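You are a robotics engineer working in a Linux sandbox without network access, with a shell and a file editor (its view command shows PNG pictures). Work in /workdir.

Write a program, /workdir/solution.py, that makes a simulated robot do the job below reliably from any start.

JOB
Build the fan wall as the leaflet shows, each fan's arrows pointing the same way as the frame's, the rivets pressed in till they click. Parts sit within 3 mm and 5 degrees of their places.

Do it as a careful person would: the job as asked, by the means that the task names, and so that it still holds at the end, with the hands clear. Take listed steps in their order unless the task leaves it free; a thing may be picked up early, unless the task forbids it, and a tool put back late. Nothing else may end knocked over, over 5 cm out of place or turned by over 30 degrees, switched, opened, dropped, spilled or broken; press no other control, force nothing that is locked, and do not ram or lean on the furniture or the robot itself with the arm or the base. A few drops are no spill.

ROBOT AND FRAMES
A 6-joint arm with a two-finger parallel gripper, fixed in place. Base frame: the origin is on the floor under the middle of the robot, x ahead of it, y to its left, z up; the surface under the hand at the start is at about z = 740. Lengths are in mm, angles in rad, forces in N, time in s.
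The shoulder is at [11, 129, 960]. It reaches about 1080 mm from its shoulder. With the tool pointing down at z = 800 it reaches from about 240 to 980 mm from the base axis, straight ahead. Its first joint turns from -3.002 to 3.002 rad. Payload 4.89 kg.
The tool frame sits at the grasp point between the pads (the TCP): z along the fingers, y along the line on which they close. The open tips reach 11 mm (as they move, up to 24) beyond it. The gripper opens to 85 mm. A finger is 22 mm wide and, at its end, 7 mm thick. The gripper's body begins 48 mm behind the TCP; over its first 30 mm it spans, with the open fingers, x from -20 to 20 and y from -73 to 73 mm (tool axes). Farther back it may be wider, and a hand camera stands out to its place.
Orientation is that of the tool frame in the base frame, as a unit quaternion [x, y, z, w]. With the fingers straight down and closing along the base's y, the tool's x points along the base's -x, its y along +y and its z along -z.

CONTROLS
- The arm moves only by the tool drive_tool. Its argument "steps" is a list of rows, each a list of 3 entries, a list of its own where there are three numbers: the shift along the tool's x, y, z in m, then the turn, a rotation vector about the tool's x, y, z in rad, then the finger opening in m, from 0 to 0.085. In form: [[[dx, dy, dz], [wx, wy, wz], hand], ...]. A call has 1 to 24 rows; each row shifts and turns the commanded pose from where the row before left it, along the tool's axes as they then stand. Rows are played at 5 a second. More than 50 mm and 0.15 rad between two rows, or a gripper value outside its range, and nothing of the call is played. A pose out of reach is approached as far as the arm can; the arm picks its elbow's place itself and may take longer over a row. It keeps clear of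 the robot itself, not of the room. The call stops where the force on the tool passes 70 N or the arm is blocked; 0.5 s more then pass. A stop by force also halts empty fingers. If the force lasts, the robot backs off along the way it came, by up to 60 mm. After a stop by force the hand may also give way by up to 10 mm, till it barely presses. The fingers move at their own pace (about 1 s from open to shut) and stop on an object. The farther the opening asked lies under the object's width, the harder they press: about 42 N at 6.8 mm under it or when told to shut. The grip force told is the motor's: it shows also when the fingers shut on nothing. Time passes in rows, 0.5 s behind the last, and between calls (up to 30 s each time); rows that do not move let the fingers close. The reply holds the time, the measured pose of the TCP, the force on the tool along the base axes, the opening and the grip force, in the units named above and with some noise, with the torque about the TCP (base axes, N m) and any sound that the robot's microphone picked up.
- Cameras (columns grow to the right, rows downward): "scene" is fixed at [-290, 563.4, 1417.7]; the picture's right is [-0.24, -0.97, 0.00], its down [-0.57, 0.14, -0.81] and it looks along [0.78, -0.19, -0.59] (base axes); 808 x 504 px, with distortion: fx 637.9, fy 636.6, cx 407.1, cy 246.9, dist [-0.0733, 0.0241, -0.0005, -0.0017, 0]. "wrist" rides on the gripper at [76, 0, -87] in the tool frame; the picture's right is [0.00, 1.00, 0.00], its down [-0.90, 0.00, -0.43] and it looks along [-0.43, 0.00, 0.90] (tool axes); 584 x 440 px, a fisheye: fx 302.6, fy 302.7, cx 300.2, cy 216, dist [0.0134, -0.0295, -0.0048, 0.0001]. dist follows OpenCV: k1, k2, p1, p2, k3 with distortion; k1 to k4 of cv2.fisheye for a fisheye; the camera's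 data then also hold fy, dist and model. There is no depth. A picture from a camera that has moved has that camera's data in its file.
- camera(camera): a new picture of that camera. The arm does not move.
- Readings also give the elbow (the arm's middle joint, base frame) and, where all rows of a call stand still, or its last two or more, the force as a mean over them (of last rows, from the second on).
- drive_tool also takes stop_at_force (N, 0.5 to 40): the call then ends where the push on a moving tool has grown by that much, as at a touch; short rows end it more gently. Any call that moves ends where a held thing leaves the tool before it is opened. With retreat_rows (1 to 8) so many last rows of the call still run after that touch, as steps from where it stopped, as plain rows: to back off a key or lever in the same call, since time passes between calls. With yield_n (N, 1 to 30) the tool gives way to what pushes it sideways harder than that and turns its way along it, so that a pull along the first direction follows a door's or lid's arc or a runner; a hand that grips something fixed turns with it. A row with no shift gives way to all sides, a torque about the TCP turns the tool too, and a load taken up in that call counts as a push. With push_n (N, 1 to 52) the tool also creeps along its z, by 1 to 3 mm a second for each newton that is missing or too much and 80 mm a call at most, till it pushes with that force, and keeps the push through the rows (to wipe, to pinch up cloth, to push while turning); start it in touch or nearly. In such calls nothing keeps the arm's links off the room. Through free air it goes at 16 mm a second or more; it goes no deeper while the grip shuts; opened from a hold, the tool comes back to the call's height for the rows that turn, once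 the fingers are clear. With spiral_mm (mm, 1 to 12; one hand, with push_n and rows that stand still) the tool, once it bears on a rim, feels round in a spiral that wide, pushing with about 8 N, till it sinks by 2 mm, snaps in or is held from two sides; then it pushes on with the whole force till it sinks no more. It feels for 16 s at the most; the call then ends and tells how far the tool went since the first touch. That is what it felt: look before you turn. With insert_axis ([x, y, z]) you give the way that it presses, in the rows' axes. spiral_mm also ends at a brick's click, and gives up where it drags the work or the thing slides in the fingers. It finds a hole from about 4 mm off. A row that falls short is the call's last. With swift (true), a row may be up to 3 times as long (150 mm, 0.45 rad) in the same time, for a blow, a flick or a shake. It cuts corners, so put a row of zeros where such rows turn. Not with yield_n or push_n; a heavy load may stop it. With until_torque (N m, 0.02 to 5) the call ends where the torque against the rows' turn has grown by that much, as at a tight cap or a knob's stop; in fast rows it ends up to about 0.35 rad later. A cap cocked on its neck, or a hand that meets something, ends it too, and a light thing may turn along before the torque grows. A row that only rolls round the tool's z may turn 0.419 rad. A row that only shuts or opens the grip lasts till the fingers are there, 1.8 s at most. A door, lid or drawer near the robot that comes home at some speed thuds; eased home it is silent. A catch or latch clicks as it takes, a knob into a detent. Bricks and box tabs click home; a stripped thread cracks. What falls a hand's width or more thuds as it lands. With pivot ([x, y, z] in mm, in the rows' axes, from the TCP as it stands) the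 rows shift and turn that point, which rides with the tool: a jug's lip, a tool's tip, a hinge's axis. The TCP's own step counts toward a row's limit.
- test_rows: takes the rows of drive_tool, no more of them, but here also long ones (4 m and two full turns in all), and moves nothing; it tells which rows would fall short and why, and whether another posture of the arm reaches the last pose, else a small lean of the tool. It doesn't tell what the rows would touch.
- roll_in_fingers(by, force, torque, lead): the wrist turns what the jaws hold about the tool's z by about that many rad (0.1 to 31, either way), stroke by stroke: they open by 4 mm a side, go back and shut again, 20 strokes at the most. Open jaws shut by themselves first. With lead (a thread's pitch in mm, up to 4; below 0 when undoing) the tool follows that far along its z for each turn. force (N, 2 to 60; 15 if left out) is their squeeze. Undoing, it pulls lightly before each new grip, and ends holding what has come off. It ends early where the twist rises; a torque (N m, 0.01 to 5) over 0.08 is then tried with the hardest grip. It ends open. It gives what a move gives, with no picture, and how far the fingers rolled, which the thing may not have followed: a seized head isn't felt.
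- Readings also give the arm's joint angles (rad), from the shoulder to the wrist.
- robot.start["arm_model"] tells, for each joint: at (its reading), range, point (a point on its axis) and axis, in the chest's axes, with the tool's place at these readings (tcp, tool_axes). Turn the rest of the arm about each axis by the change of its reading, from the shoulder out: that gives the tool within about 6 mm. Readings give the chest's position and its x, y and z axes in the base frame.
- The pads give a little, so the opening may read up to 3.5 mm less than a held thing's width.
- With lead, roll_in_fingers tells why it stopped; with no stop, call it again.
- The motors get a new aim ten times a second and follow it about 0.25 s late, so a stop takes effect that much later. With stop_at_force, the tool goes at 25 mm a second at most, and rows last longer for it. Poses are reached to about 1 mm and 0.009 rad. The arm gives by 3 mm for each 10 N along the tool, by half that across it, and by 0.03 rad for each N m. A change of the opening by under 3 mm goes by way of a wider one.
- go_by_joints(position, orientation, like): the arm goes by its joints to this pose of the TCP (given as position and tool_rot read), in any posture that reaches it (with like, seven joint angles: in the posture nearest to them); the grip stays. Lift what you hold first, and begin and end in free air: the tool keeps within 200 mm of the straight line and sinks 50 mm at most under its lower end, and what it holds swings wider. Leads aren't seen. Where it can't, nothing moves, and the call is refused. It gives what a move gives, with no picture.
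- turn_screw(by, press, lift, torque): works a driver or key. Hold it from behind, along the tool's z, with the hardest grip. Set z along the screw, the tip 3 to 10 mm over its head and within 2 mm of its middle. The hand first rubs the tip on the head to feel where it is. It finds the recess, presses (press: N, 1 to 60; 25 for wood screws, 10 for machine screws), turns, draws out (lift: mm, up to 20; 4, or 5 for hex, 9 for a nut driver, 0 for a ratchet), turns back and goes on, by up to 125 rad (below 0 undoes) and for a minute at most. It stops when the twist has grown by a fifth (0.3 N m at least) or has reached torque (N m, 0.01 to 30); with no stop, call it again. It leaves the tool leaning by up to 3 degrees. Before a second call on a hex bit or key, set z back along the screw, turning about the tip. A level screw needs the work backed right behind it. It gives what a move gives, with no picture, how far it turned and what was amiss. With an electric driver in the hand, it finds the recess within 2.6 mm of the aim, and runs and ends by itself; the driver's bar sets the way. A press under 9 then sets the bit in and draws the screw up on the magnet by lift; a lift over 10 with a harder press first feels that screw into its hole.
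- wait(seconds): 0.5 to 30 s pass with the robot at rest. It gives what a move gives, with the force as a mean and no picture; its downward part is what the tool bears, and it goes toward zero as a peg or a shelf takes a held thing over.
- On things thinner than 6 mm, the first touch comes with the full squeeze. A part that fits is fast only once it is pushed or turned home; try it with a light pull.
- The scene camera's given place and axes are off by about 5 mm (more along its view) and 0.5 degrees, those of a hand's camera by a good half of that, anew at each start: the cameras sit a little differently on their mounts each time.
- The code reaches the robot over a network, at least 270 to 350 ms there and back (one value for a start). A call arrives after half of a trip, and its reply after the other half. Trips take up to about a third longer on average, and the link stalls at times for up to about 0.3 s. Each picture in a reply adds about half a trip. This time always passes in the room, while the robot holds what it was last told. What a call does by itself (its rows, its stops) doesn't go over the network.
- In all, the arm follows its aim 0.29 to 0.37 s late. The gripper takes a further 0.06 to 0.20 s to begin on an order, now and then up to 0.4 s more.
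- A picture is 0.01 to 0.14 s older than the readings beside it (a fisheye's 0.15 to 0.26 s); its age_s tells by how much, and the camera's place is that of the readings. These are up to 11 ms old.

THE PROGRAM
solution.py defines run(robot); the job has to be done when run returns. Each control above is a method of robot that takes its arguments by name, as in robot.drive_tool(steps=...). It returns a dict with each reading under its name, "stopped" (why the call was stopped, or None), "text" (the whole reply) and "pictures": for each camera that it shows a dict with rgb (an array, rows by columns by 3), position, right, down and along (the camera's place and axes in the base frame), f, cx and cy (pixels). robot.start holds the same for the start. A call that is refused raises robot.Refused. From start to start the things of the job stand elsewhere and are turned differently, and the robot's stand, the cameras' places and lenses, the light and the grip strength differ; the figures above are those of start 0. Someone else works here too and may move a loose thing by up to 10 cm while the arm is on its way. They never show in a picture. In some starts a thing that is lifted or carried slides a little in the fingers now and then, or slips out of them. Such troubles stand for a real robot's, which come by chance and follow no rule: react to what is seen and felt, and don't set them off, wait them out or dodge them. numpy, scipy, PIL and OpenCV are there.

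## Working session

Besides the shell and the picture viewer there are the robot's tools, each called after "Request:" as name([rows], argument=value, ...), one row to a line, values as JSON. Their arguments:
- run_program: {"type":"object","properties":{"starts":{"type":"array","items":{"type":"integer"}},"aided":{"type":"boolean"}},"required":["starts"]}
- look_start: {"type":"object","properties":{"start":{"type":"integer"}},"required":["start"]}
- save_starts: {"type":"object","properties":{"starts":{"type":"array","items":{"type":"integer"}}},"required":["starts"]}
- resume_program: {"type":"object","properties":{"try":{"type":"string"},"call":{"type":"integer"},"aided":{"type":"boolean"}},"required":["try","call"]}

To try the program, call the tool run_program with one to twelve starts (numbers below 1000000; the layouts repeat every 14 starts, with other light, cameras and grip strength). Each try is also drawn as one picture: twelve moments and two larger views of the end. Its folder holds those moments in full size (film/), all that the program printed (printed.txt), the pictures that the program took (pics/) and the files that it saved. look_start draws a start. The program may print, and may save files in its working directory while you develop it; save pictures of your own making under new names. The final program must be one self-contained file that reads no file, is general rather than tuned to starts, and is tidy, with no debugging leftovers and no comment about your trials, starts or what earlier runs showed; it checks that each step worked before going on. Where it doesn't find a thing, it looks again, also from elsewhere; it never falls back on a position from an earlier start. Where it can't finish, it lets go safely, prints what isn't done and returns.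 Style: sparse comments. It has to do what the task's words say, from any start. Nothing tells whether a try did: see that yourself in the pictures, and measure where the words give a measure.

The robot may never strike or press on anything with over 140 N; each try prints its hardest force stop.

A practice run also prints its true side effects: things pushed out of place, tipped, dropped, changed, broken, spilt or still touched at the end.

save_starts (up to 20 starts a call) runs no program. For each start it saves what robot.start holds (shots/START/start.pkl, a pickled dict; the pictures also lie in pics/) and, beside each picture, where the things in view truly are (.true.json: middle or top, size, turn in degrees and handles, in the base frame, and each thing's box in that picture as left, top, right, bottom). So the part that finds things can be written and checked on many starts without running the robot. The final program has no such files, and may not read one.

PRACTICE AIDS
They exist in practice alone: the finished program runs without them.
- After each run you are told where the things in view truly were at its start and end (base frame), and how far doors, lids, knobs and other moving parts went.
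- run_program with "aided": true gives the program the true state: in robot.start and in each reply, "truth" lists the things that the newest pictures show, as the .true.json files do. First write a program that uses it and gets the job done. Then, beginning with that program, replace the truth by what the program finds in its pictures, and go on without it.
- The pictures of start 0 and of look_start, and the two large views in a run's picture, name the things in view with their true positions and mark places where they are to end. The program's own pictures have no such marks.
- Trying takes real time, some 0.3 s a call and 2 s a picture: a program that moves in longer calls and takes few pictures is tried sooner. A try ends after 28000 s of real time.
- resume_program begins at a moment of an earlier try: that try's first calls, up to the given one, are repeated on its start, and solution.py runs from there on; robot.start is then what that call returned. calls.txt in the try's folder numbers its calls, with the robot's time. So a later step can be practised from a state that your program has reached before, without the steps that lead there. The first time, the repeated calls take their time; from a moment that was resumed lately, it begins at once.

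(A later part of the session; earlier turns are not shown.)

```bash
cd /workdir; ls; ls src dev runs; cat src/a_geometry.py src/b_shapes.py
```

```text
dev
pics
runs
shots
solution.py
src
start0
v
dev:
arm0.py
base.py
crop.py
lib.py
m1.py
m2.py
m3.py
m4.py
m5.py
m6.py
mont.py
plan.py
t1.py
tools.py

runs:
002_start1
003_start0
004_start0
005_start0
006_start0
007_start0
008_start0
009_start15
009_start16
009_start17
009_start18
009_start19
009_start20
009_start21
009_start22
009_start24
009_start25
009_start26
009_start27

src:
a_geometry.py
b_shapes.py
c_vision.py
"""Builds the fan wall: three fans, three guards, the top rail and four rivets, in that order.

Lengths are in mm, angles in rad; a pose is a 4 x 4 matrix in the base frame.
"""
import cv2
import numpy as np
from numpy import cos, pi, radians as deg, sin
from numpy.linalg import inv, norm
from scipy.spatial.transform import Rotation

X, Y, Z = np.eye(3)
TABLE = 740.0


# ---------------------------------------------------------------- geometry

def rot(vector):
    return cv2.Rodrigues(np.asarray(vector, float))[0]


def rotvec(R):
    return Rotation.from_matrix(R).as_rotvec()


def pose(p=(0, 0, 0), R=np.eye(3)):
    T = np.eye(4)
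    T[:3, :3], T[:3, 3] = R, p
    return T


def level(p, yaw):
    return pose(p, rot(Z * yaw))


def apply(T, points):
    return np.asarray(points, float) @ T[:3, :3].T + T[:3, 3]


def shifted(T, by):
    return pose(T[:3, 3] + by, T[:3, :3])


def turned(T, vector, about):
    R = rot(vector)
    return pose(about + R @ (T[:3, 3] - about), R @ T[:3, :3])


def apart(A, B):
    return norm(A[:3, 3] - B[:3, 3]), norm(rotvec(A[:3, :3].T @ B[:3, :3]))


def unit(v):
    return v / (norm(v, axis=-1, keepdims=True) + 1e-9)


def bearing(v):
    return np.arctan2(v[1], v[0])


def toward(yaw):
    return np.array([cos(yaw), sin(yaw), 0])


def wrap(angle):
    return (angle + pi) % (2 * pi) - pi


def ramp(v, low, high):
    return np.clip((v - low) / (high - low), 0, 1)


def box(x, y, z, T=np.eye(4)):
    """A box as its pose and half sizes; a single number for a range means that far to both sides."""
    low, high = np.array([(-r, r) if np.isscalar(r) else r for r in (x, y, z)], float).T
    return T @ pose((low + high) / 2), (high - low) / 2


def first_hit(origin, rays, boxes):
    """The multiple of each ray at which it first enters a box."""
    first = np.full(len(rays), np.inf)
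    for T, half in boxes:
        start, along = (origin - T[:3, 3]) @ T[:3, :3], rays @ T[:3, :3] + 1e-9
        a, b = (-half - start) / along, (half - start) / along
        enter, leave = np.minimum(a, b).max(1), np.maximum(a, b).min(1)
        first = np.where((enter < leave) & (leave > 0), np.minimum(first, enter), first)
    return first


def clearance(balls, boxes):
    """The least gap between balls (x, y, z, radius) and the boxes or the table."""
    gap = (balls[:, 2] - TABLE - balls[:, 3]).min()
    if boxes:
        T, half = map(np.array, zip(*boxes))
        local = (balls[None, :, :3] - T[:, None, :3, 3]) @ T[:, :3, :3]
        gap = min(gap, (norm(np.maximum(abs(local) - half[:, None], 0), axis=2) - balls[:, 3]).min())
    return gap


def placed(T, balls):
    return np.c_[apply(T, balls[:, :3]), balls[:, 3]]


# ---------------------------------------------------------------- the things

# Weights of red, green and blue that are greater inside an outline than outside it.
PALE, DARK, BLUE, ORANGE, HOLE = (1, 0, 0), (0, -1, 0), (-.7, 0, .7), (.7, -.7, 0), (0, 0, -1)


def edge(a, b, face, other, colour, painted, step):
    """Rows of: point, direction, the normals of the two faces that meet there, colour, painted."""
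    n = max(1, int(round(norm(b - a) / step)))
    t = np.arange(1, n + 1)[:, None] / (n + 1)
    return np.c_[a + t * (b - a), np.tile(np.r_[unit(b - a), face, other, colour, painted], (n, 1))]


def sides(corners):
    corners = np.array(corners, float)
    return zip(corners, np.roll(corners, -1, 0))


def drawn(corners, z, colour, step=3):
    """The outline of a mark on a top face; corners run anticlockwise."""
    return np.vstack([edge(np.r_[a, z], np.r_[b, z], Z, np.cross(unit(np.r_[b - a, 0]), Z), colour, 1, step)
                      for a, b in sides(corners)])


def prism(corners, low, high, colour, step=5, R=np.eye(3)):
    rows, lines = [], list(sides(corners))
    normals = [np.cross(unit(np.r_[b - a, 0]), Z) for a, b in lines]
    for i, (a, b) in enumerate(lines):
        rows += [edge(np.r_[a, high], np.r_[b, high], Z, normals[i], colour, 0, step),
                 edge(np.r_[a, low], np.r_[b, low], -Z, normals[i], colour, 0, step),
                 edge(np.r_[a, low], np.r_[a, high], normals[i - 1], normals[i], colour, 0,
                      min(step, (high - low) / 3))]
    rows = np.vstack(rows)
    rows[:, :12] = (rows[:, :12].reshape(-1, 3) @ R.T).reshape(-1, 12)
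    return rows


def rect(x, y, at=(0, 0)):
    (x0, x1), (y0, y1) = [(-r, r) if np.isscalar(r) else r for r in (x, y)]
    return np.array([(x0, y0), (x1, y0), (x1, y1), (x0, y1)], float) + at


def circle(r, at=(0, 0), n=12):
    a = np.arange(n) * 2 * pi / n
    return r * np.c_[cos(a), sin(a)] + at


def arrow(x, tail, neck, tip, shaft, head):
    return np.array([(-shaft, tail), (shaft, tail), (shaft, neck), (head, neck), (0, tip), (-head, neck),
                     (-shaft, neck)]) + (x, 0)


def spots(xs, ys):
    return np.array([(x, y) for x in xs for y in ys], float)


def both(*values):
    return [s * v for v in values for s in (-1, 1)]


def ring(x, y, step):
    return np.vstack([np.linspace(a, b, max(2, int(norm(b - a) / step)), endpoint=False)
                      for a, b in sides(rect(x, y))])


class Shape:
    def __init__(self, name, boxes, edges, twin=None):
        self.name, self.boxes, self.rows = name, boxes, edges
        self.twins = [np.eye(4)] + ([] if twin is None else [pose(R=rot(twin))])
        self.balls = np.vstack([self.fill(T, half) for T, half in boxes])

    @staticmethod
    def fill(T, half):
        r = min(half.min(), 12)
        axes = [np.linspace(r - h, h - r, int(np.ceil((h - r) / max(r, 6))) + 1) for h in half]
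        points = np.stack(np.meshgrid(*axes), -1).reshape(-1, 3)
        return np.c_[apply(T, points), np.full(len(points), r)]

    def edges(self, eye):
        return self.rows


class Rivet(Shape):
    """Round things have outlines that depend on where they are seen from."""

    def edges(self, eye):
        front = unit(eye * (1, 1, 0))
        rows = []
        for side in both(np.cross(Z, front)):
            rows += [edge(8.5 * side - 5.5 * Z, 8.5 * side + 5.5 * Z, front, side, ORANGE, 1, 2),
                     edge(2.6 * side - 20 * Z, 2.6 * side - 7 * Z, front, side, ORANGE, 1, 2)]
        for r, z, n, face in ((8.3, 6.25, 24, Z), (8.3, -6.25, 24, -Z), (.6, -24.75, 8, -Z)):
            rows += [edge(np.r_[a, z], np.r_[b, z], face, unit(np.r_[a + b, 0]), ORANGE, 0, 9)
                     for a, b in sides(circle(r, n=n))]
        rows = np.vstack(rows)
        return rows[(rows[:, 15] > 0) | ((rows[:, 6:9] @ eye > 0) != (rows[:, 9:12] @ eye > 0))]


BAYS, HOLES, ROW = (-98, 0, 98), (-147, -49, 49, 147), 12
POSTS = ((-170, -138.5), (-57.5, -40.5), (40.5, 57.5), (138.5, 170))
UPRIGHT = rot(X * pi / 2)
BOARD = pose((0, -96, 1), rot(X * deg(63)))

FRAME = Shape('frame', [box(180, 55, (0, 4))] + [box(x, (-21.5, 35.5), (4, 85)) for x in POSTS], np.vstack(
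    [drawn(rect(180, 55), 4, PALE, 12)] + [drawn(rect(x, (-21.5, 35.5)), 85, PALE, 5) for x in POSTS]
    + [drawn(rect(3.65, 3.65, (x, ROW)), 85, DARK) for x in HOLES]
    + [drawn(arrow(x, -51, -38.2, -25.3, 3.6, 11.1), 4, DARK, 4) for x in BAYS]))
FAN = Shape('fan', [box(40, 19, 40)], np.vstack(
    [prism(rect(40, 19), -40, 40, DARK, 7)] + [drawn(arrow(x, -14, 0, 15.5, 4.3, 12), 40, PALE) for x in both(20.3)]))
GUARD = Shape('guard', [box(40, 2.5, 40), box(13, 2.5, (40, 57))], prism(
    [(-40, -40), (40, -40), (40, 40), (13, 40), (13, 57), (-13, 57), (-13, 40), (-40, 40)], -2.5, 2.5, PALE,
    7, UPRIGHT), Z * pi)
RAIL = Shape('top rail', [box(170, 15, (0, 10)), box(27, 7, (26, 36)), box(26, 5, (10, 26))], np.vstack(
    [prism(rect(170, 15), 0, 10, BLUE, 8), prism(rect(27, 7), 26, 36, HOLE)]
    + [drawn(circle(3.1, (x, 0), 8), 10, HOLE) for x in both(49, 147, 161.5)]), Z * pi)
RIVET = Rivet('rivet', [box(6, 6, 6.25), box(1.8, 1.8, (-24.75, -6))], None)
RACK = Shape('rack', [box(46, 63, (0, 6)), box(42, 53, (6, 19))], prism(rect(46, 63), 0, 6, DARK), Z * pi)
HOLDER = Shape('holder', [box(88, 20, (0, 26))], prism(rect(88, 20), 0, 26, DARK), Z * pi)
LEAFLET = Shape('leaflet', [box(210, 96.5, (0, 3)), box(210, (0, 297), 2, BOARD), box(150, (-20, 90), (0, 130))],
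                drawn(rect(210, 96.5), 2, PALE, 12))


class Rest:
    """A way for a shape to rest on the table, and the marks (look, height, spots) that tell it from above."""

    def __init__(self, shape, T, marks, cell=3.0, turn=deg(5), least=0.62):
        self.shape, self.T, self.marks, self.cell, self.turn, self.least = shape, T, marks, cell, turn, least


FAN_ARROWS = np.vstack([spots(both(20.3), (-10, -5, 1, 6)), spots(both(14.5, 26), [3])])
FRAME_STANDS = Rest(FRAME, pose(), [
    ('pale', 85, spots(both(49, 146, 163), (-14, -2, 28))),
    ('pale', 4, spots(both(25, 70, 125, 174), both(49))),
    ('clear', 4, ring(189, 64, 45)),
    ('ever dark', 4, spots(BAYS, (-44, -36))),
    ('pale', 4, spots(BAYS, [46]))], 4, deg(2), 0.55)
FAN_STANDS = Rest(FAN, pose(40 * Z), [
    ('dark', 80, np.vstack([spots((-36, 0, 36), (-14, 0, 14)), spots(both(11, 30), (-12, -6, 14))])),
    ('pale', 80, FAN_ARROWS),
    ('clear', 80, ring(46, 25, 20))], 2.5, least=0.55)
GUARD_STANDS = Rest(GUARD, pose(46 * Z), [
    ('pale', 86, spots(both(18, 27, 37), [0])),
    ('pale', 103, spots((-10, 0, 10), [0])),
    ('ever dim', 86, np.vstack([spots(both(20, 35), both(7)), spots(both(44), (0, 0))])),
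    ('ever dim', 103, spots((-8, 8), both(7)))], 1.5, deg(3))
RAIL_LIES = Rest(RAIL, pose(), [
    ('blue', 10, spots(both(65, 100, 130, 165), both(9))),
    ('clear', 10, np.vstack([spots(both(60, 110, 160), both(22)), spots(both(177), (-8, 0, 8))])),
    ('dark', 36, spots((-20, 0, 20), [0]))], 3, deg(2))
RIVET_LIES = Rest(RIVET, pose(8.5 * Z, rot(-Y * pi / 2)), [
    ('ever orange', 8.5, spots((-3, 3), (-5, 0, 5))),
    ('ever orange', 8.5, spots((11, 15, 19), [0])),
    ('ever grey', 8.5, np.vstack([spots((14, 20), both(7)), spots([-13], (-5, 0, 5)), spots([0], both(14))])),
    ('clear', 8.5, circle(24, (9, 0), 10))], 1.5, deg(8), 0.55)
RACK_STANDS = Rest(RACK, pose(), [
    ('ever dark', 6, spots((-40, -15, 15, 40), both(22, 58))),
    ('ever dark', 6, spots(both(42), both(15, 30))),
    ('clear', 6, ring(53, 70, 25))], 3, deg(3))
HOLDER_STANDS = Rest(HOLDER, pose(), [
    ('dark', 26, spots(both(10, 45, 82), both(14))),
    ('clear', 26, ring(95, 27, 22))], 3, deg(3))
LEAFLET_STANDS = Rest(LEAFLET, pose(), [
    ('pale', 10, spots(np.linspace(-200, 200, 11), [-91])),
    ('clear', 0, spots(np.linspace(-200, 200, 11), [-108])),
    ('pale', 80, spots(both(203, 203), [-55])),
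    ('ever pale', 2, spots(both(202), (-70, -20, 30, 85))),
    ('clear', 2, spots(both(222), (-90, -60, -20, 30)))], 5, deg(2), 0.55)


class Thing:
    def __init__(self, rest, T):
        self.rest, self.shape, self.T = rest, rest.shape, T
        self.slot = None

    def boxes(self, grow=0.0):
        own = self.shape.boxes + ([box(8.5, 8.5, 6.25)] if self.shape is RIVET and grow >= 0 else [])
        return [(self.T @ T, half + grow) for T, half in own]


def boxes_of(things, grow=0.0):
    return [b for thing in things for b in thing.boxes(grow)]


def finger_tip(width):
    """How far the fingers reach beyond the TCP."""
    return np.sqrt(57.14 ** 2 - (width / 2 - 4.925) ** 2) - 33.0


def hand_boxes(width):
    w, tip = width / 2, finger_tip(width)
    half = [(11.5, (w - .3, w + 13.5), (tip - 42, tip + .5)), (17, (w, w + 33), (-62, tip - 37)),
            (20, (min(w, 18) - 1, 78), (-95, tip - 52))]
    return [box(x, sorted(s * np.array(y)), z) for x, y, z in half for s in (-1, 1)] + [box(28, 42, (-95, -46))]
```

```bash
cd /workdir; cat src/c_vision.py; cat dev/lib.py dev/t1.py dev/arm0.py
```

```text
# ---------------------------------------------------------------- seeing

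class Mount:
    """The hand camera's nominal pose on the tool, and its correction as measured on the frame."""
    nominal = pose((76.35, 0, -86.8), rot(Y * deg(-25.5)) @ rot(Z * pi / 2))

    def __init__(self):
        self.fix = np.eye(4)


class View:
    def __init__(self, picture, mount=None, width=85.0):
        self.rgb = cv2.GaussianBlur(np.asarray(picture['rgb'], np.float32)[..., :3], (0, 0), 0.6)
        axes = Rotation.from_matrix(np.array([picture[k] for k in ('right', 'down', 'along')], float).T)
        self.given = pose(picture['position'], axes.as_matrix())
        self.f = np.array([picture['f'], picture.get('fy', picture['f'])])
        self.c = np.array([picture['cx'], picture['cy']])
        self.k = np.r_[picture.get('dist', []), np.zeros(5)]
        self.fisheye = picture.get('model') == 'fisheye'
        self.mount, self.hand = mount, []
        if mount:
            self.tool = self.given @ inv(mount.nominal)
            self.hand = [(self.tool @ T, half) for T, half in hand_boxes(width)]
        self.lit = cv2.erode((cv2.blur(self.rgb.max(2), (5, 5)) > 7).astype(np.uint8), np.ones((9, 9)),
                             borderValue=0).astype(np.float32)
        self.looks = self.classify()

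    @property
    def T(self):
        return self.given @ self.mount.fix if self.mount else self.given

    def classify(self):
        """How much each pixel looks like the mat, pale, blue or orange."""
        r, g, b = cv2.split(self.rgb)
        total = r + g + b + 30
        green, blue = (g - r) / total, (b - g) / total
        mat = (green > 0.13) & (blue < 0.08) & (g > 40)
        if mat.sum() < 500:
            mat = green >= np.percentile(green, 95)
        green_mat, blue_mat, light = (np.median(v[mat]) for v in (green, blue, g))
        is_blue = ramp(blue - blue_mat, 0.11, 0.19)
        is_orange = ramp(-green, 0.04, 0.11) * ramp(-blue, 0.0, 0.05)
        is_mat = ramp(green / max(green_mat, 0.1), 0.45, 0.7) * (1 - is_blue) * ramp(g / light, 0.2, 0.35)
        is_pale = ramp(r / light, 0.6, 0.9) * (1 - is_mat) * (1 - is_blue) * (1 - is_orange)
        return cv2.merge([v.astype(np.float32) for v in (is_mat, is_pale, is_blue, is_orange)])

    def project(self, points):
        T, k = self.T, self.k
        q = (points - T[:3, 3]) @ T[:3, :3]
        if self.fisheye:
            r = np.hypot(q[..., 0], q[..., 1]) + 1e-9
            angle = np.arctan2(r, q[..., 2])
            s = np.minimum(angle, 1.15) ** 2
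            xy = q[..., :2] * (angle * (1 + s * (k[0] + s * (k[1] + s * (k[2] + s * k[3])))) / r)[..., None]
        else:
            x, y = (q[..., i] / np.maximum(q[..., 2], 1) for i in (0, 1))
            s = np.minimum(x * x + y * y, 1)
            gain = 1 + s * (k[0] + s * (k[1] + s * k[4]))
            xy = np.stack([x * gain + 2 * k[2] * x * y + k[3] * (s + 2 * x * x),
                           y * gain + 2 * k[3] * x * y + k[2] * (s + 2 * y * y)], -1)
        return xy * self.f + self.c

    @staticmethod
    def read(image, uv):
        return cv2.remap(image, np.clip(uv, -99, 9999).astype(np.float32), None, cv2.INTER_LINEAR)

    def shows(self, points, boxes):
        eye = self.T[:3, 3]
        inside = self.read(self.lit, self.project(points)[None])[0] > 0.99
        return inside & (first_hit(eye, points - eye, self.hand + boxes) > 1)

    def plan(self, grid, boxes, skip):
        """The looks at a level grid of points, and where the picture shows them."""
        few, eye = grid[::skip, ::skip], self.T[:3, 3]
        open_ = first_hit(eye, few.reshape(-1, 3) - eye, self.hand + boxes).reshape(few.shape[:2]) > 1
        open_ = cv2.erode(open_.astype(np.uint8), np.ones((2, 2)), anchor=(0, 0))
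        open_ = np.repeat(np.repeat(open_, skip, 0), skip, 1)[:grid.shape[0], :grid.shape[1]]
        uv = self.project(grid)
        return self.read(self.looks, uv), open_ * (self.read(self.lit, uv) > 0.99)


class Plan:
    """Pictures laid over each other as seen from above, at any height over the table."""

    def __init__(self, views, centre, reach, cell, boxes):
        self.views, self.cell, self.boxes, self.levels = views, cell, boxes, {}
        steps = cell * np.arange(-int(reach / cell), int(reach / cell) + 1)
        self.grid = np.stack(np.meshgrid(centre[0] + steps, centre[1] + steps, TABLE), -1)[:, :, 0]

    def layer(self, look, height):
        if height not in self.levels:
            skip = max(1, len(self.grid) // 140)
            looks, seen = map(np.array, zip(*[v.plan(self.grid + height * Z, self.boxes, skip) for v in self.views]))
            self.levels[height] = looks, seen.astype(np.float32)
        looks, seen = self.levels[height]
        mat, pale, blue, orange = np.moveaxis(looks, -1, 0)
        value = {'clear': lambda: mat, 'pale': lambda: pale, 'blue': lambda: blue, 'orange': lambda: orange,
                 'dark': lambda: np.maximum(1 - mat - pale - blue - orange, 0), 'dim': lambda: 1 - pale,
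                 'grey': lambda: 1 - orange}[look.split()[-1]]() * seen
        count = seen.sum(0)
        ever = look == 'clear' or look.startswith('ever')
        return np.where(count > 0, value.max(0) if ever else value.sum(0) / np.maximum(count, 1), np.nan)


def match(plan, marks, cells, yaws):
    """Scores each cell and yaw by the marks; gives scores, places and yaws of those that come into question."""
    size = len(plan.grid)
    cell, yaw = np.repeat(cells, len(yaws)), np.tile(np.arange(len(yaws)), len(cells))
    score = np.ones(len(cell), np.float32)
    for look, height, points in marks:
        layer = np.nan_to_num(plan.layer(look, height), nan=0.35).astype(np.float32).ravel()
        total = np.zeros(len(cell), np.float32)
        for x, y in points / plan.cell:
            step = np.rint(x * sin(yaws) + y * cos(yaws)) * size + np.rint(x * cos(yaws) - y * sin(yaws))
            total += layer[cell + step.astype(int)[yaw]]
        total /= len(points)
        keep = total > (0.37 if points is marks[0][2] else 0.15)
        cell, yaw, score = cell[keep], yaw[keep], (score * total)[keep]
    return score ** (1 / len(marks)), plan.grid.reshape(-1, 3)[cell], yaws[yaw]


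def search(views, rest, centre, reach, others=(), count=1):
    """The best places within reach where a thing rests in this way, as (score, thing), best first."""
    span = max(norm(points, axis=1).max() for _, _, points in rest.marks)
    boxes = boxes_of(others)
    plan = Plan(views, centre, reach + span + 3 * rest.cell, rest.cell, boxes)
    mat = np.nan_to_num(plan.layer('clear', rest.marks[0][1])) > 0.6
    near_mat = cv2.distanceTransform((~mat).astype(np.uint8), cv2.DIST_L2, 3) * rest.cell < max(span, 110)
    cells = np.flatnonzero(~mat & near_mat & (norm((plan.grid - centre)[..., :2], axis=2) < reach))
    scores, places, yaws = match(plan, rest.marks, cells, np.arange(0, 2 * pi / len(rest.shape.twins), rest.turn))
    found = []
    while len(scores) and len(found) < count and scores.max() > rest.least - 0.1:
        best = scores.argmax()
        place, yaw = places[best], yaws[best]
        keep = norm(places - place, axis=1) > 0.8 * min(span, 50)
        scores, places, yaws = scores[keep], places[keep], yaws[keep]
        fine = Plan(views, place, span + 4 * rest.cell, rest.cell / 2, boxes)
        cells = np.flatnonzero(norm(fine.grid - place, axis=2) < 2.5 * rest.cell)
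        s, p, a = match(fine, rest.marks, cells, yaw + rest.turn * np.linspace(-1.5, 1.5, 13))
        if len(s) and s.max() > rest.least:
            top = s > s.max() - 0.015
            found.append((s.max(), Thing(rest, level(p[top].mean(0), a[top].mean()) @ rest.T)))
    return sorted(found, key=lambda f: -f[0])


def find_edges(view, thing, boxes, window):
    """Model points that the picture should show, and for each the nearest fitting edge across the outline."""
    T, eye = thing.T, view.T[:3, 3]
    rows = thing.shape.edges(apply(inv(T), eye))
    points = apply(T, rows[:, :3])
    along, face, other = (rows[:, i:i + 3] @ T[:3, :3].T for i in (3, 6, 9))
    sight = unit(eye - points)
    a, b, painted = (face * sight).sum(1), (other * sight).sum(1), rows[:, 15] > 0
    crease = (a > 0.04) & (b > 0.04) & ~painted
    upper = np.round(face[:, 2] - other[:, 2])
    use = ((a > 0.04) | ((b > 0.04) & ~painted)) & ~(crease & (upper == 0)) & (abs((along * sight).sum(1)) < 0.95)
    use &= view.shows(points + sight, boxes + thing.boxes(-0.4))
    colour = np.where(crease[:, None], upper[:, None] / 3, rows[:, 12:15])[use]
    inward = np.where((a > 0.04)[:, None], -other, -face)[use]
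    points, along = points[use], along[use]
    if not len(points):
        return points, np.zeros((0, 2)), np.zeros((0, 2)), np.zeros(0), np.zeros(0)
    uv = view.project(points)
    tangent = unit(view.project(points + 0.2 * along) - uv)
    across = tangent[:, ::-1] * (-1, 1)
    across *= np.sign(((view.project(points + 0.2 * inward) - uv) * across).sum(1, keepdims=True) + 1e-9)
    offsets = np.arange(-window - 1, window + 1.1, 0.5)
    line = uv[:, None] + offsets[:, None] * across[:, None]
    profile = sum(view.read(view.rgb, line + s * tangent[:, None]) for s in (-0.7, 0, 0.7)) / 3
    profile = (profile * colour[:, None]).sum(2)
    slope, offsets = (profile[:, 3:] - profile[:, :-3]) / 1.5, (offsets[3:] + offsets[:-3]) / 2
    left, mid, right = slope[:, :-2], slope[:, 1:-1], slope[:, 2:]
    peaks = np.where((mid >= left) & (mid > right) & (mid > 3), mid, 0)
    k = (np.sqrt(peaks) * np.exp(-(offsets[1:-1] / window) ** 2)).argmax(1)
    i = np.arange(len(k))
    left, mid, right, strength = left[i, k], mid[i, k], right[i, k], peaks[i, k]
    offset = offsets[k + 1] + 0.25 * np.clip((left - right) / (left - 2 * mid + right - 1e-6), -1, 1)
    return points, uv + offset[:, None] * across, across, ramp(strength, 2.9, 12), ~crease[use] * 1.0


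def fit(views, thing, spread, others=(), axes=np.eye(3), windows=(5, 3, 2, 2), mount=None):
    """Moves a thing (and, if given, the camera's mount) till its edges lie on those in the pictures.

    spread tells how far it may be off along and about the axes. Gives the share of its outline that fits.
    """
    boxes = boxes_of(others, 1.5)
    weight = 1 / np.r_[spread, 0.25, [4] * 3 + [0.008] * 3 if mount else []] ** 2
    moved, share = np.zeros(len(weight)), 0.0
    for window in windows:
        found = [(view, *find_edges(view, thing, boxes, window)) for view in views]
        found = [(view, apply(inv(thing.T), points), *rest) for view, points, *rest in found if len(points)]
        if sum(len(f[1]) for f in found) < 12:
            return 0.0
        for scale in (window / 2, window / 3, window / 4):
            H, g, fits = np.diag(weight), -weight * moved, []
            for view, local, seen, across, trust, glows in found:
                points, camera = apply(thing.T, local), view.T
                uv = view.project(points)
                miss = ((seen - uv) * across).sum(1) + moved[6] * glows
                slope = np.stack([((view.project(points + 0.1 * e) - uv) * across).sum(1) for e in np.eye(3)], 1) * 10
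                J = np.c_[slope @ axes, np.cross(points - thing.T[:3, 3], slope) @ axes, -glows]
                if mount:
                    J = np.c_[J, -slope @ camera[:3, :3], -np.cross(points - camera[:3, 3], slope) @ camera[:3, :3]]
                w = trust / (1 + (miss / scale) ** 2) ** 2 / 0.5 ** 2
                H, g = H + (J.T * w) @ J, g + (J.T * w) @ miss
                fits.append((abs(miss) < 0.9) & (trust > 0))
            step = np.linalg.solve(H, g)
            moved += step
            thing.T = shifted(turned(thing.T, axes @ step[3:6], thing.T[:3, 3]), axes @ step[:3])
            if mount:
                mount.fix = mount.fix @ pose(step[7:10], rot(step[10:]))
            share = np.concatenate(fits).mean()
    return share


ON_TABLE = (8, 8, 0.05, 0.0005, 0.0005, 0.1)


import sys,glob,json,time,cv2,numpy as np
for f in sorted(glob.glob('/workdir/src/[a-e]_*.py')): exec(compile(open(f).read(),f,'exec'))
def pic(path):
    c=json.load(open(path.replace('.png','.json'))); c['rgb']=cv2.imread(path)[:,:,::-1].copy(); return c
def draw(view,things,sc=1.5,others=()):
    im=cv2.resize(np.clip(view.rgb,0,255).astype(np.uint8)[:,:,::-1],None,fx=sc,fy=sc,interpolation=cv2.INTER_CUBIC)
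    for t in things:
        P,seen,ac,tr,_=find_edges(view,t,boxes_of([o for o in list(things)+list(others) if o is not t],1.5),2)
        if not len(P): continue
        uv=view.project(P); ok=(abs(((seen-uv)*ac).sum(1))<.9)&(tr>0)
        for u,o in zip(uv,ok): cv2.circle(im,tuple(np.rint(((u+.5)*sc-.5)*8).astype(int).tolist()),6,(0,0,255) if o else (255,0,255),-1,cv2.LINE_AA,3)
    return im
def mont(ims,cols,out='v/a.png'):
    h=max(i.shape[0] for i in ims); w=max(i.shape[1] for i in ims)
    ims=[cv2.copyMakeBorder(i,0,h-i.shape[0],0,w-i.shape[1],0) for i in ims]
    while len(ims)%cols: ims.append(ims[0]*0)
    cv2.imwrite('/workdir/'+out,np.vstack([np.hstack(ims[i:i+cols]) for i in range(0,len(ims),cols)]))
exec(open('/workdir/dev/lib.py').read())
NAMES={'frame':'fan frame','fan':'bay fan','guard':'finger guard','top rail':'top rail','rivet':'push rivet','rack':'guard rack','holder':'rivet holder','leaflet':'leaflet'}
def err(t,truth):
    p=apply(t.T,(0,0,-9.25)) if t.shape is RIVET else t.T[:3,3]
    c=[u for u in truth if u['name']==NAMES[t.shape.name]]
    if not c: return '?'
    u=min(c,key=lambda u:norm(p[:2]-u['centre'][:2])); yaw=bearing(-t.T[:3,2])-pi/2 if t.shape is RIVET else bearing(t.T[:3,0])
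    n=len(t.shape.twins); return '%.1f/%.0f'%(norm(p[:2]-u['centre'][:2]),np.degrees(wrap(n*(yaw-deg(u['yaw'])))/n))
if __name__=='__main__':
  for d in sorted(glob.glob('runs/009*')):
    if len(sys.argv)>1 and d[-2:] not in sys.argv: continue
    try: J=json.load(open(d+'/log.json'))
    except: continue
    F=sorted(glob.glob(d+'/pics/*wrist.png')); m=Mount(); truth=J['things']; t0=time.time()
    V=[(l['tag'],View(pic(f),m,l['w'])) for l,f in zip(J['log'],F[1:])]
    sc=View(pic(d+'/pics/000_scene.png')); c0=np.array([550,450,740.])
    r=search([sc],FRAME_STANDS,c0,500); print(d[-2:],'scene',[('%.2f'%s,err(t,truth)) for s,t in r],end=' ')
    over=[v for k,v in V if k=='over']; cal=[v for k,v in V if k=='cal']; known=[]
    for rest in (FRAME_STANDS,LEAFLET_STANDS):
        r=search(over,rest,c0,650,known,2); print(rest.shape.name,[('%.2f'%s,err(t,truth)) for s,t in r],end=' '); known.append(r[0][1])
    fr=known[0]; s,t=search(cal,FRAME_STANDS,fr.T[:3,3],20)[0]; fr.T=t.T
    q=fit(cal+over,fr,(8,8,1,.002,.002,.1),windows=(8,6,4,3,2,2,2),mount=m)
    print('\n  cal %.2f'%q,err(fr,truth),'z %.2f'%fr.T[2,3],m.fix[:3,3].round(2),(rotvec(m.fix[:3,:3])*1000).round(1),[round(fit([v],Thing(fr.rest,fr.T),ON_TABLE,windows=(2,)),2) for v in cal])
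    for rest,n in ((RAIL_LIES,1),(FAN_STANDS,3),(RACK_STANDS,1),(GUARD_STANDS,3),(HOLDER_STANDS,1),(RIVET_LIES,4)):
        t1=time.time()
        r=search(over,rest,*((known[-1].T[:3,3],80) if rest is GUARD_STANDS else (c0,650)),known,n+1); o=[]
        for s,t in r:
            e=err(t,truth); q=fit(over,t,ON_TABLE,known,windows=(3,2,2)); o.append('%.2f %s>%s q%.2f'%(s,e,err(t,truth),q))
        print('  ',rest.shape.name,' | '.join(o),'%.1fs'%(time.time()-t1)); known+=[t for s,t in r[:n]]
    if len(sys.argv)>1: mont([draw(v,known,1.1) for k,v in V[1:10]],3)
import numpy as np, cv2
from scipy.spatial.transform import Rotation as Rot
UP = np.array([0, 0, 1.0])
D = np.radians
def rot(v): return Rot.from_rotvec(v).as_matrix()
def rotvec(R): return Rot.from_matrix(R).as_rotvec()
def down(yaw, lean=0.0):
    c, s = np.cos(yaw), np.sin(yaw)
    return np.array([[-c, -s, 0], [-s, c, 0], [0, 0, -1.0]]) @ rot([0, lean, 0])
def tip(w): return 10.5 + np.sqrt(57.14**2 - (w / 2 - 4.925)**2) - 43.045
def wrap(a): return (a + np.pi) % (2 * np.pi) - np.pi
def ik(p, R):
    z = R[:, 2]; W = p - 242.1 * z - [60, 0, 960]
    q1 = np.arctan2(W[1], W[0]) - np.arcsin(134 / np.hypot(*W[:2]))
    u = np.array([np.cos(q1), np.sin(q1), 0]); w = np.cross(UP, u)
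    e = np.cross(z, w); e /= np.linalg.norm(e)
    J = W - 100 * e; r, h = J @ u, J[2]; d = np.hypot(r, h)
    if d > 816: return None
    q3 = np.arccos((d * d - 425**2 - 392**2) / (2 * 425 * 392))
    q2 = np.arctan2(r, h) - np.arctan2(392 * np.sin(q3), 425 + 392 * np.cos(q3))
    return np.array([q1, q2, q3, q2 + q3 + np.arctan2(e[2], e @ u), np.arccos(-z @ w), np.arctan2(np.cross(-e, R[:, 0]) @ z, -e @ R[:, 0])])
def split(p, R):
    ax = np.cross(-UP, R[:, 2]); n = np.linalg.norm(ax)
    lean = ax / n * np.arctan2(n, -R[2, 2]) if n > 1e-9 else ax
    x = rot(-lean) @ R[:, 0]; yaw = np.arctan2(-x[1], -x[0]); q = ik(p, R)
    g = q[0] - q[5]
    return lean, g + wrap(yaw - g)
class Arm:
    def __init__(s, robot):
        s.r = robot; s.take(robot.start); s.hand = s.width; s.cp, s.cR = s.p, s.R
    def take(s, rep):
        s.rep = rep; s.p = np.array(rep['position'], float); s.R = Rot.from_quat(rep['tool_rot']).as_matrix()
        s.F = np.array(rep['ft_force']); s.width = rep['width']; return rep
    def play(s, path, still=0, tag='', **kw):
        rows = []; p0, R0 = s.cp, s.cR
        for p, R in path:
            rows.append([(R0.T @ (p - p0) / 1000).tolist(), rotvec(R0.T @ R).tolist(), min(s.hand, 85) / 1000]); p0, R0 = p, R
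        rows += [[[0, 0, 0], [0, 0, 0], min(s.hand, 85) / 1000]] * still
        for i in range(0, len(rows), 24):
            rep = s.take(s.r.drive_tool(steps=rows[i:i + 24], **kw))
            if rep['stopped']: break
        if rep['stopped'] and path and 'push_n' not in kw:
            d = p0 - s.cp; d /= np.linalg.norm(d); s.cp = s.cp + d * ((s.p - s.cp) @ d)
        elif 'push_n' in kw: s.cp = s.p
        else: s.cp, s.cR = p0, R0
        extra = [l for l in rep['text'].split('\n') if l.split(':')[0] not in ('time_s','position','tool_rot','ft_force','torque','width','grip_force','joint angles','elbow','chest position','chest axes','joints allow a turn about the tool\'s z of')]
        print('%6.1f %-8s' % (rep['time_s'], tag), s.p, 'err', np.round(s.p - p0, 1), np.round(rotvec(s.R @ R0.T) * 1000), 'F', s.F, rep['torque'], 'w', s.width, rep['grip_force'], extra or '')
        return rep
    def line(s, p0, R0, p, R, step=45, turn=0.14):
        (l0, y0), (l1, y1) = split(p0, R0), split(p, R)
        n = max(1, int(np.ceil(max(np.linalg.norm(p - p0) / step, (np.linalg.norm(l1 - l0) + abs(y1 - y0)) / turn))))
        return [(p0 + (p - p0) * t, rot(l0 + (l1 - l0) * t) @ down(y0 + (y1 - y0) * t)) for t in np.arange(1, n + 1) / n]
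    def go(s, p, R=None, hand=None, step=45, **kw):
        if hand is not None: s.hand = hand
        return s.play(s.line(s.cp, s.cR, np.array(p, float), s.cR if R is None else R, step), **kw)
    def over(s, p, R, z, hand=None):
        if hand is not None: s.hand = hand
        p = np.array(p, float); a = np.r_[s.cp[:2], max(z, s.cp[2])]; b = np.r_[p[:2], max(z, p[2])]
        return s.play(s.line(s.cp, s.cR, a, s.cR) + s.line(a, s.cR, b, R) + s.line(b, R, p, R), tag='over')
    def trim(s, p, R, tol=0.55, n=5):
        for i in range(n):
            if np.linalg.norm((s.p - p)[:2]) < tol and abs(s.p[2] - p[2]) < 0.7: break
            s.go(s.cp + 0.7 * (p - s.p), R, tag='trim')
        print('   trimmed', np.round(s.p - p, 1))
    def grip(s, w):
        s.hand = w; return s.play([], still=1, tag='grip')
    def snap(s, cam='wrist'):
        return s.r.camera(camera=cam)['pictures'][cam]
```

```bash
cd /workdir; time python dev/t1.py 2>&1 | cut -c1-260
```

```text
15 scene [('0.79', '26.6/-0')] frame [('0.83', '286.8/-1'), ('0.79', '280.2/-1')] leaflet [('0.96', '0.5/0'), ('0.78', '158.3/47')] 
  cal 0.23 288.7/-2 z 740.16 [-5.85 -5.59 -2.32] [-15.3  10.4   8.3] [np.float64(0.22), 0.0, np.float64(0.2), np.float64(0.12)]
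   top rail 0.86 5.5/-0>3.9/-0 q0.71 | 0.67 31.5/1>31.9/-0 q0.41 6.1s
   fan 0.93 4.4/2>3.2/0 q0.67 | 0.92 3.1/-0>1.1/0 q0.63 | 0.90 1.9/-1>1.0/-1 q0.72 | 0.70 44.0/166>42.8/166 q0.23 2.1s
   rack 0.97 1.4/2>1.7/-0 q0.51 | 0.87 35.0/39>35.7/37 q0.22 1.8s
   guard 0.91 4.9/0>3.2/1 q0.63 | 0.90 4.2/1>1.9/0 q0.70 | 0.87 4.7/-0>3.6/1 q0.65 | 0.79 41.1/31>40.6/32 q0.29 2.9s
   holder 0.97 3.4/-1>2.8/-0 q0.67 | 0.89 37.5/-1>30.9/-0 q0.46 1.9s
   rivet 0.95 1.4/-1>1.3/-0 q0.59 | 0.91 2.4/-3>1.8/-0 q0.85 | 0.91 5.1/6>1.3/8 q0.70 | 0.82 4.7/-3>2.1/-1 q0.68 4.1s
16 scene [('0.91', '3.3/0')] frame [('0.93', '7.4/-0'), ('0.78', '198.1/177')] leaflet [('0.93', '2.8/0'), ('0.85', '162.3/-89')] Traceback (most recent call last):
  File "/workdir/dev/t1.py", line 21, in <module>
    fr=known[0]; s,t=search(cal,FRAME_STANDS,fr.T[:3,3],20)[0]; fr.T=t.T
                     ~~~~~~~~~~~~~~~~~~~~~~~~~~~~~~~~~~~~~~^^^
IndexError: list index out of range
real	0m47.755s
user	0m36.654s
sys	0m2.830s
```

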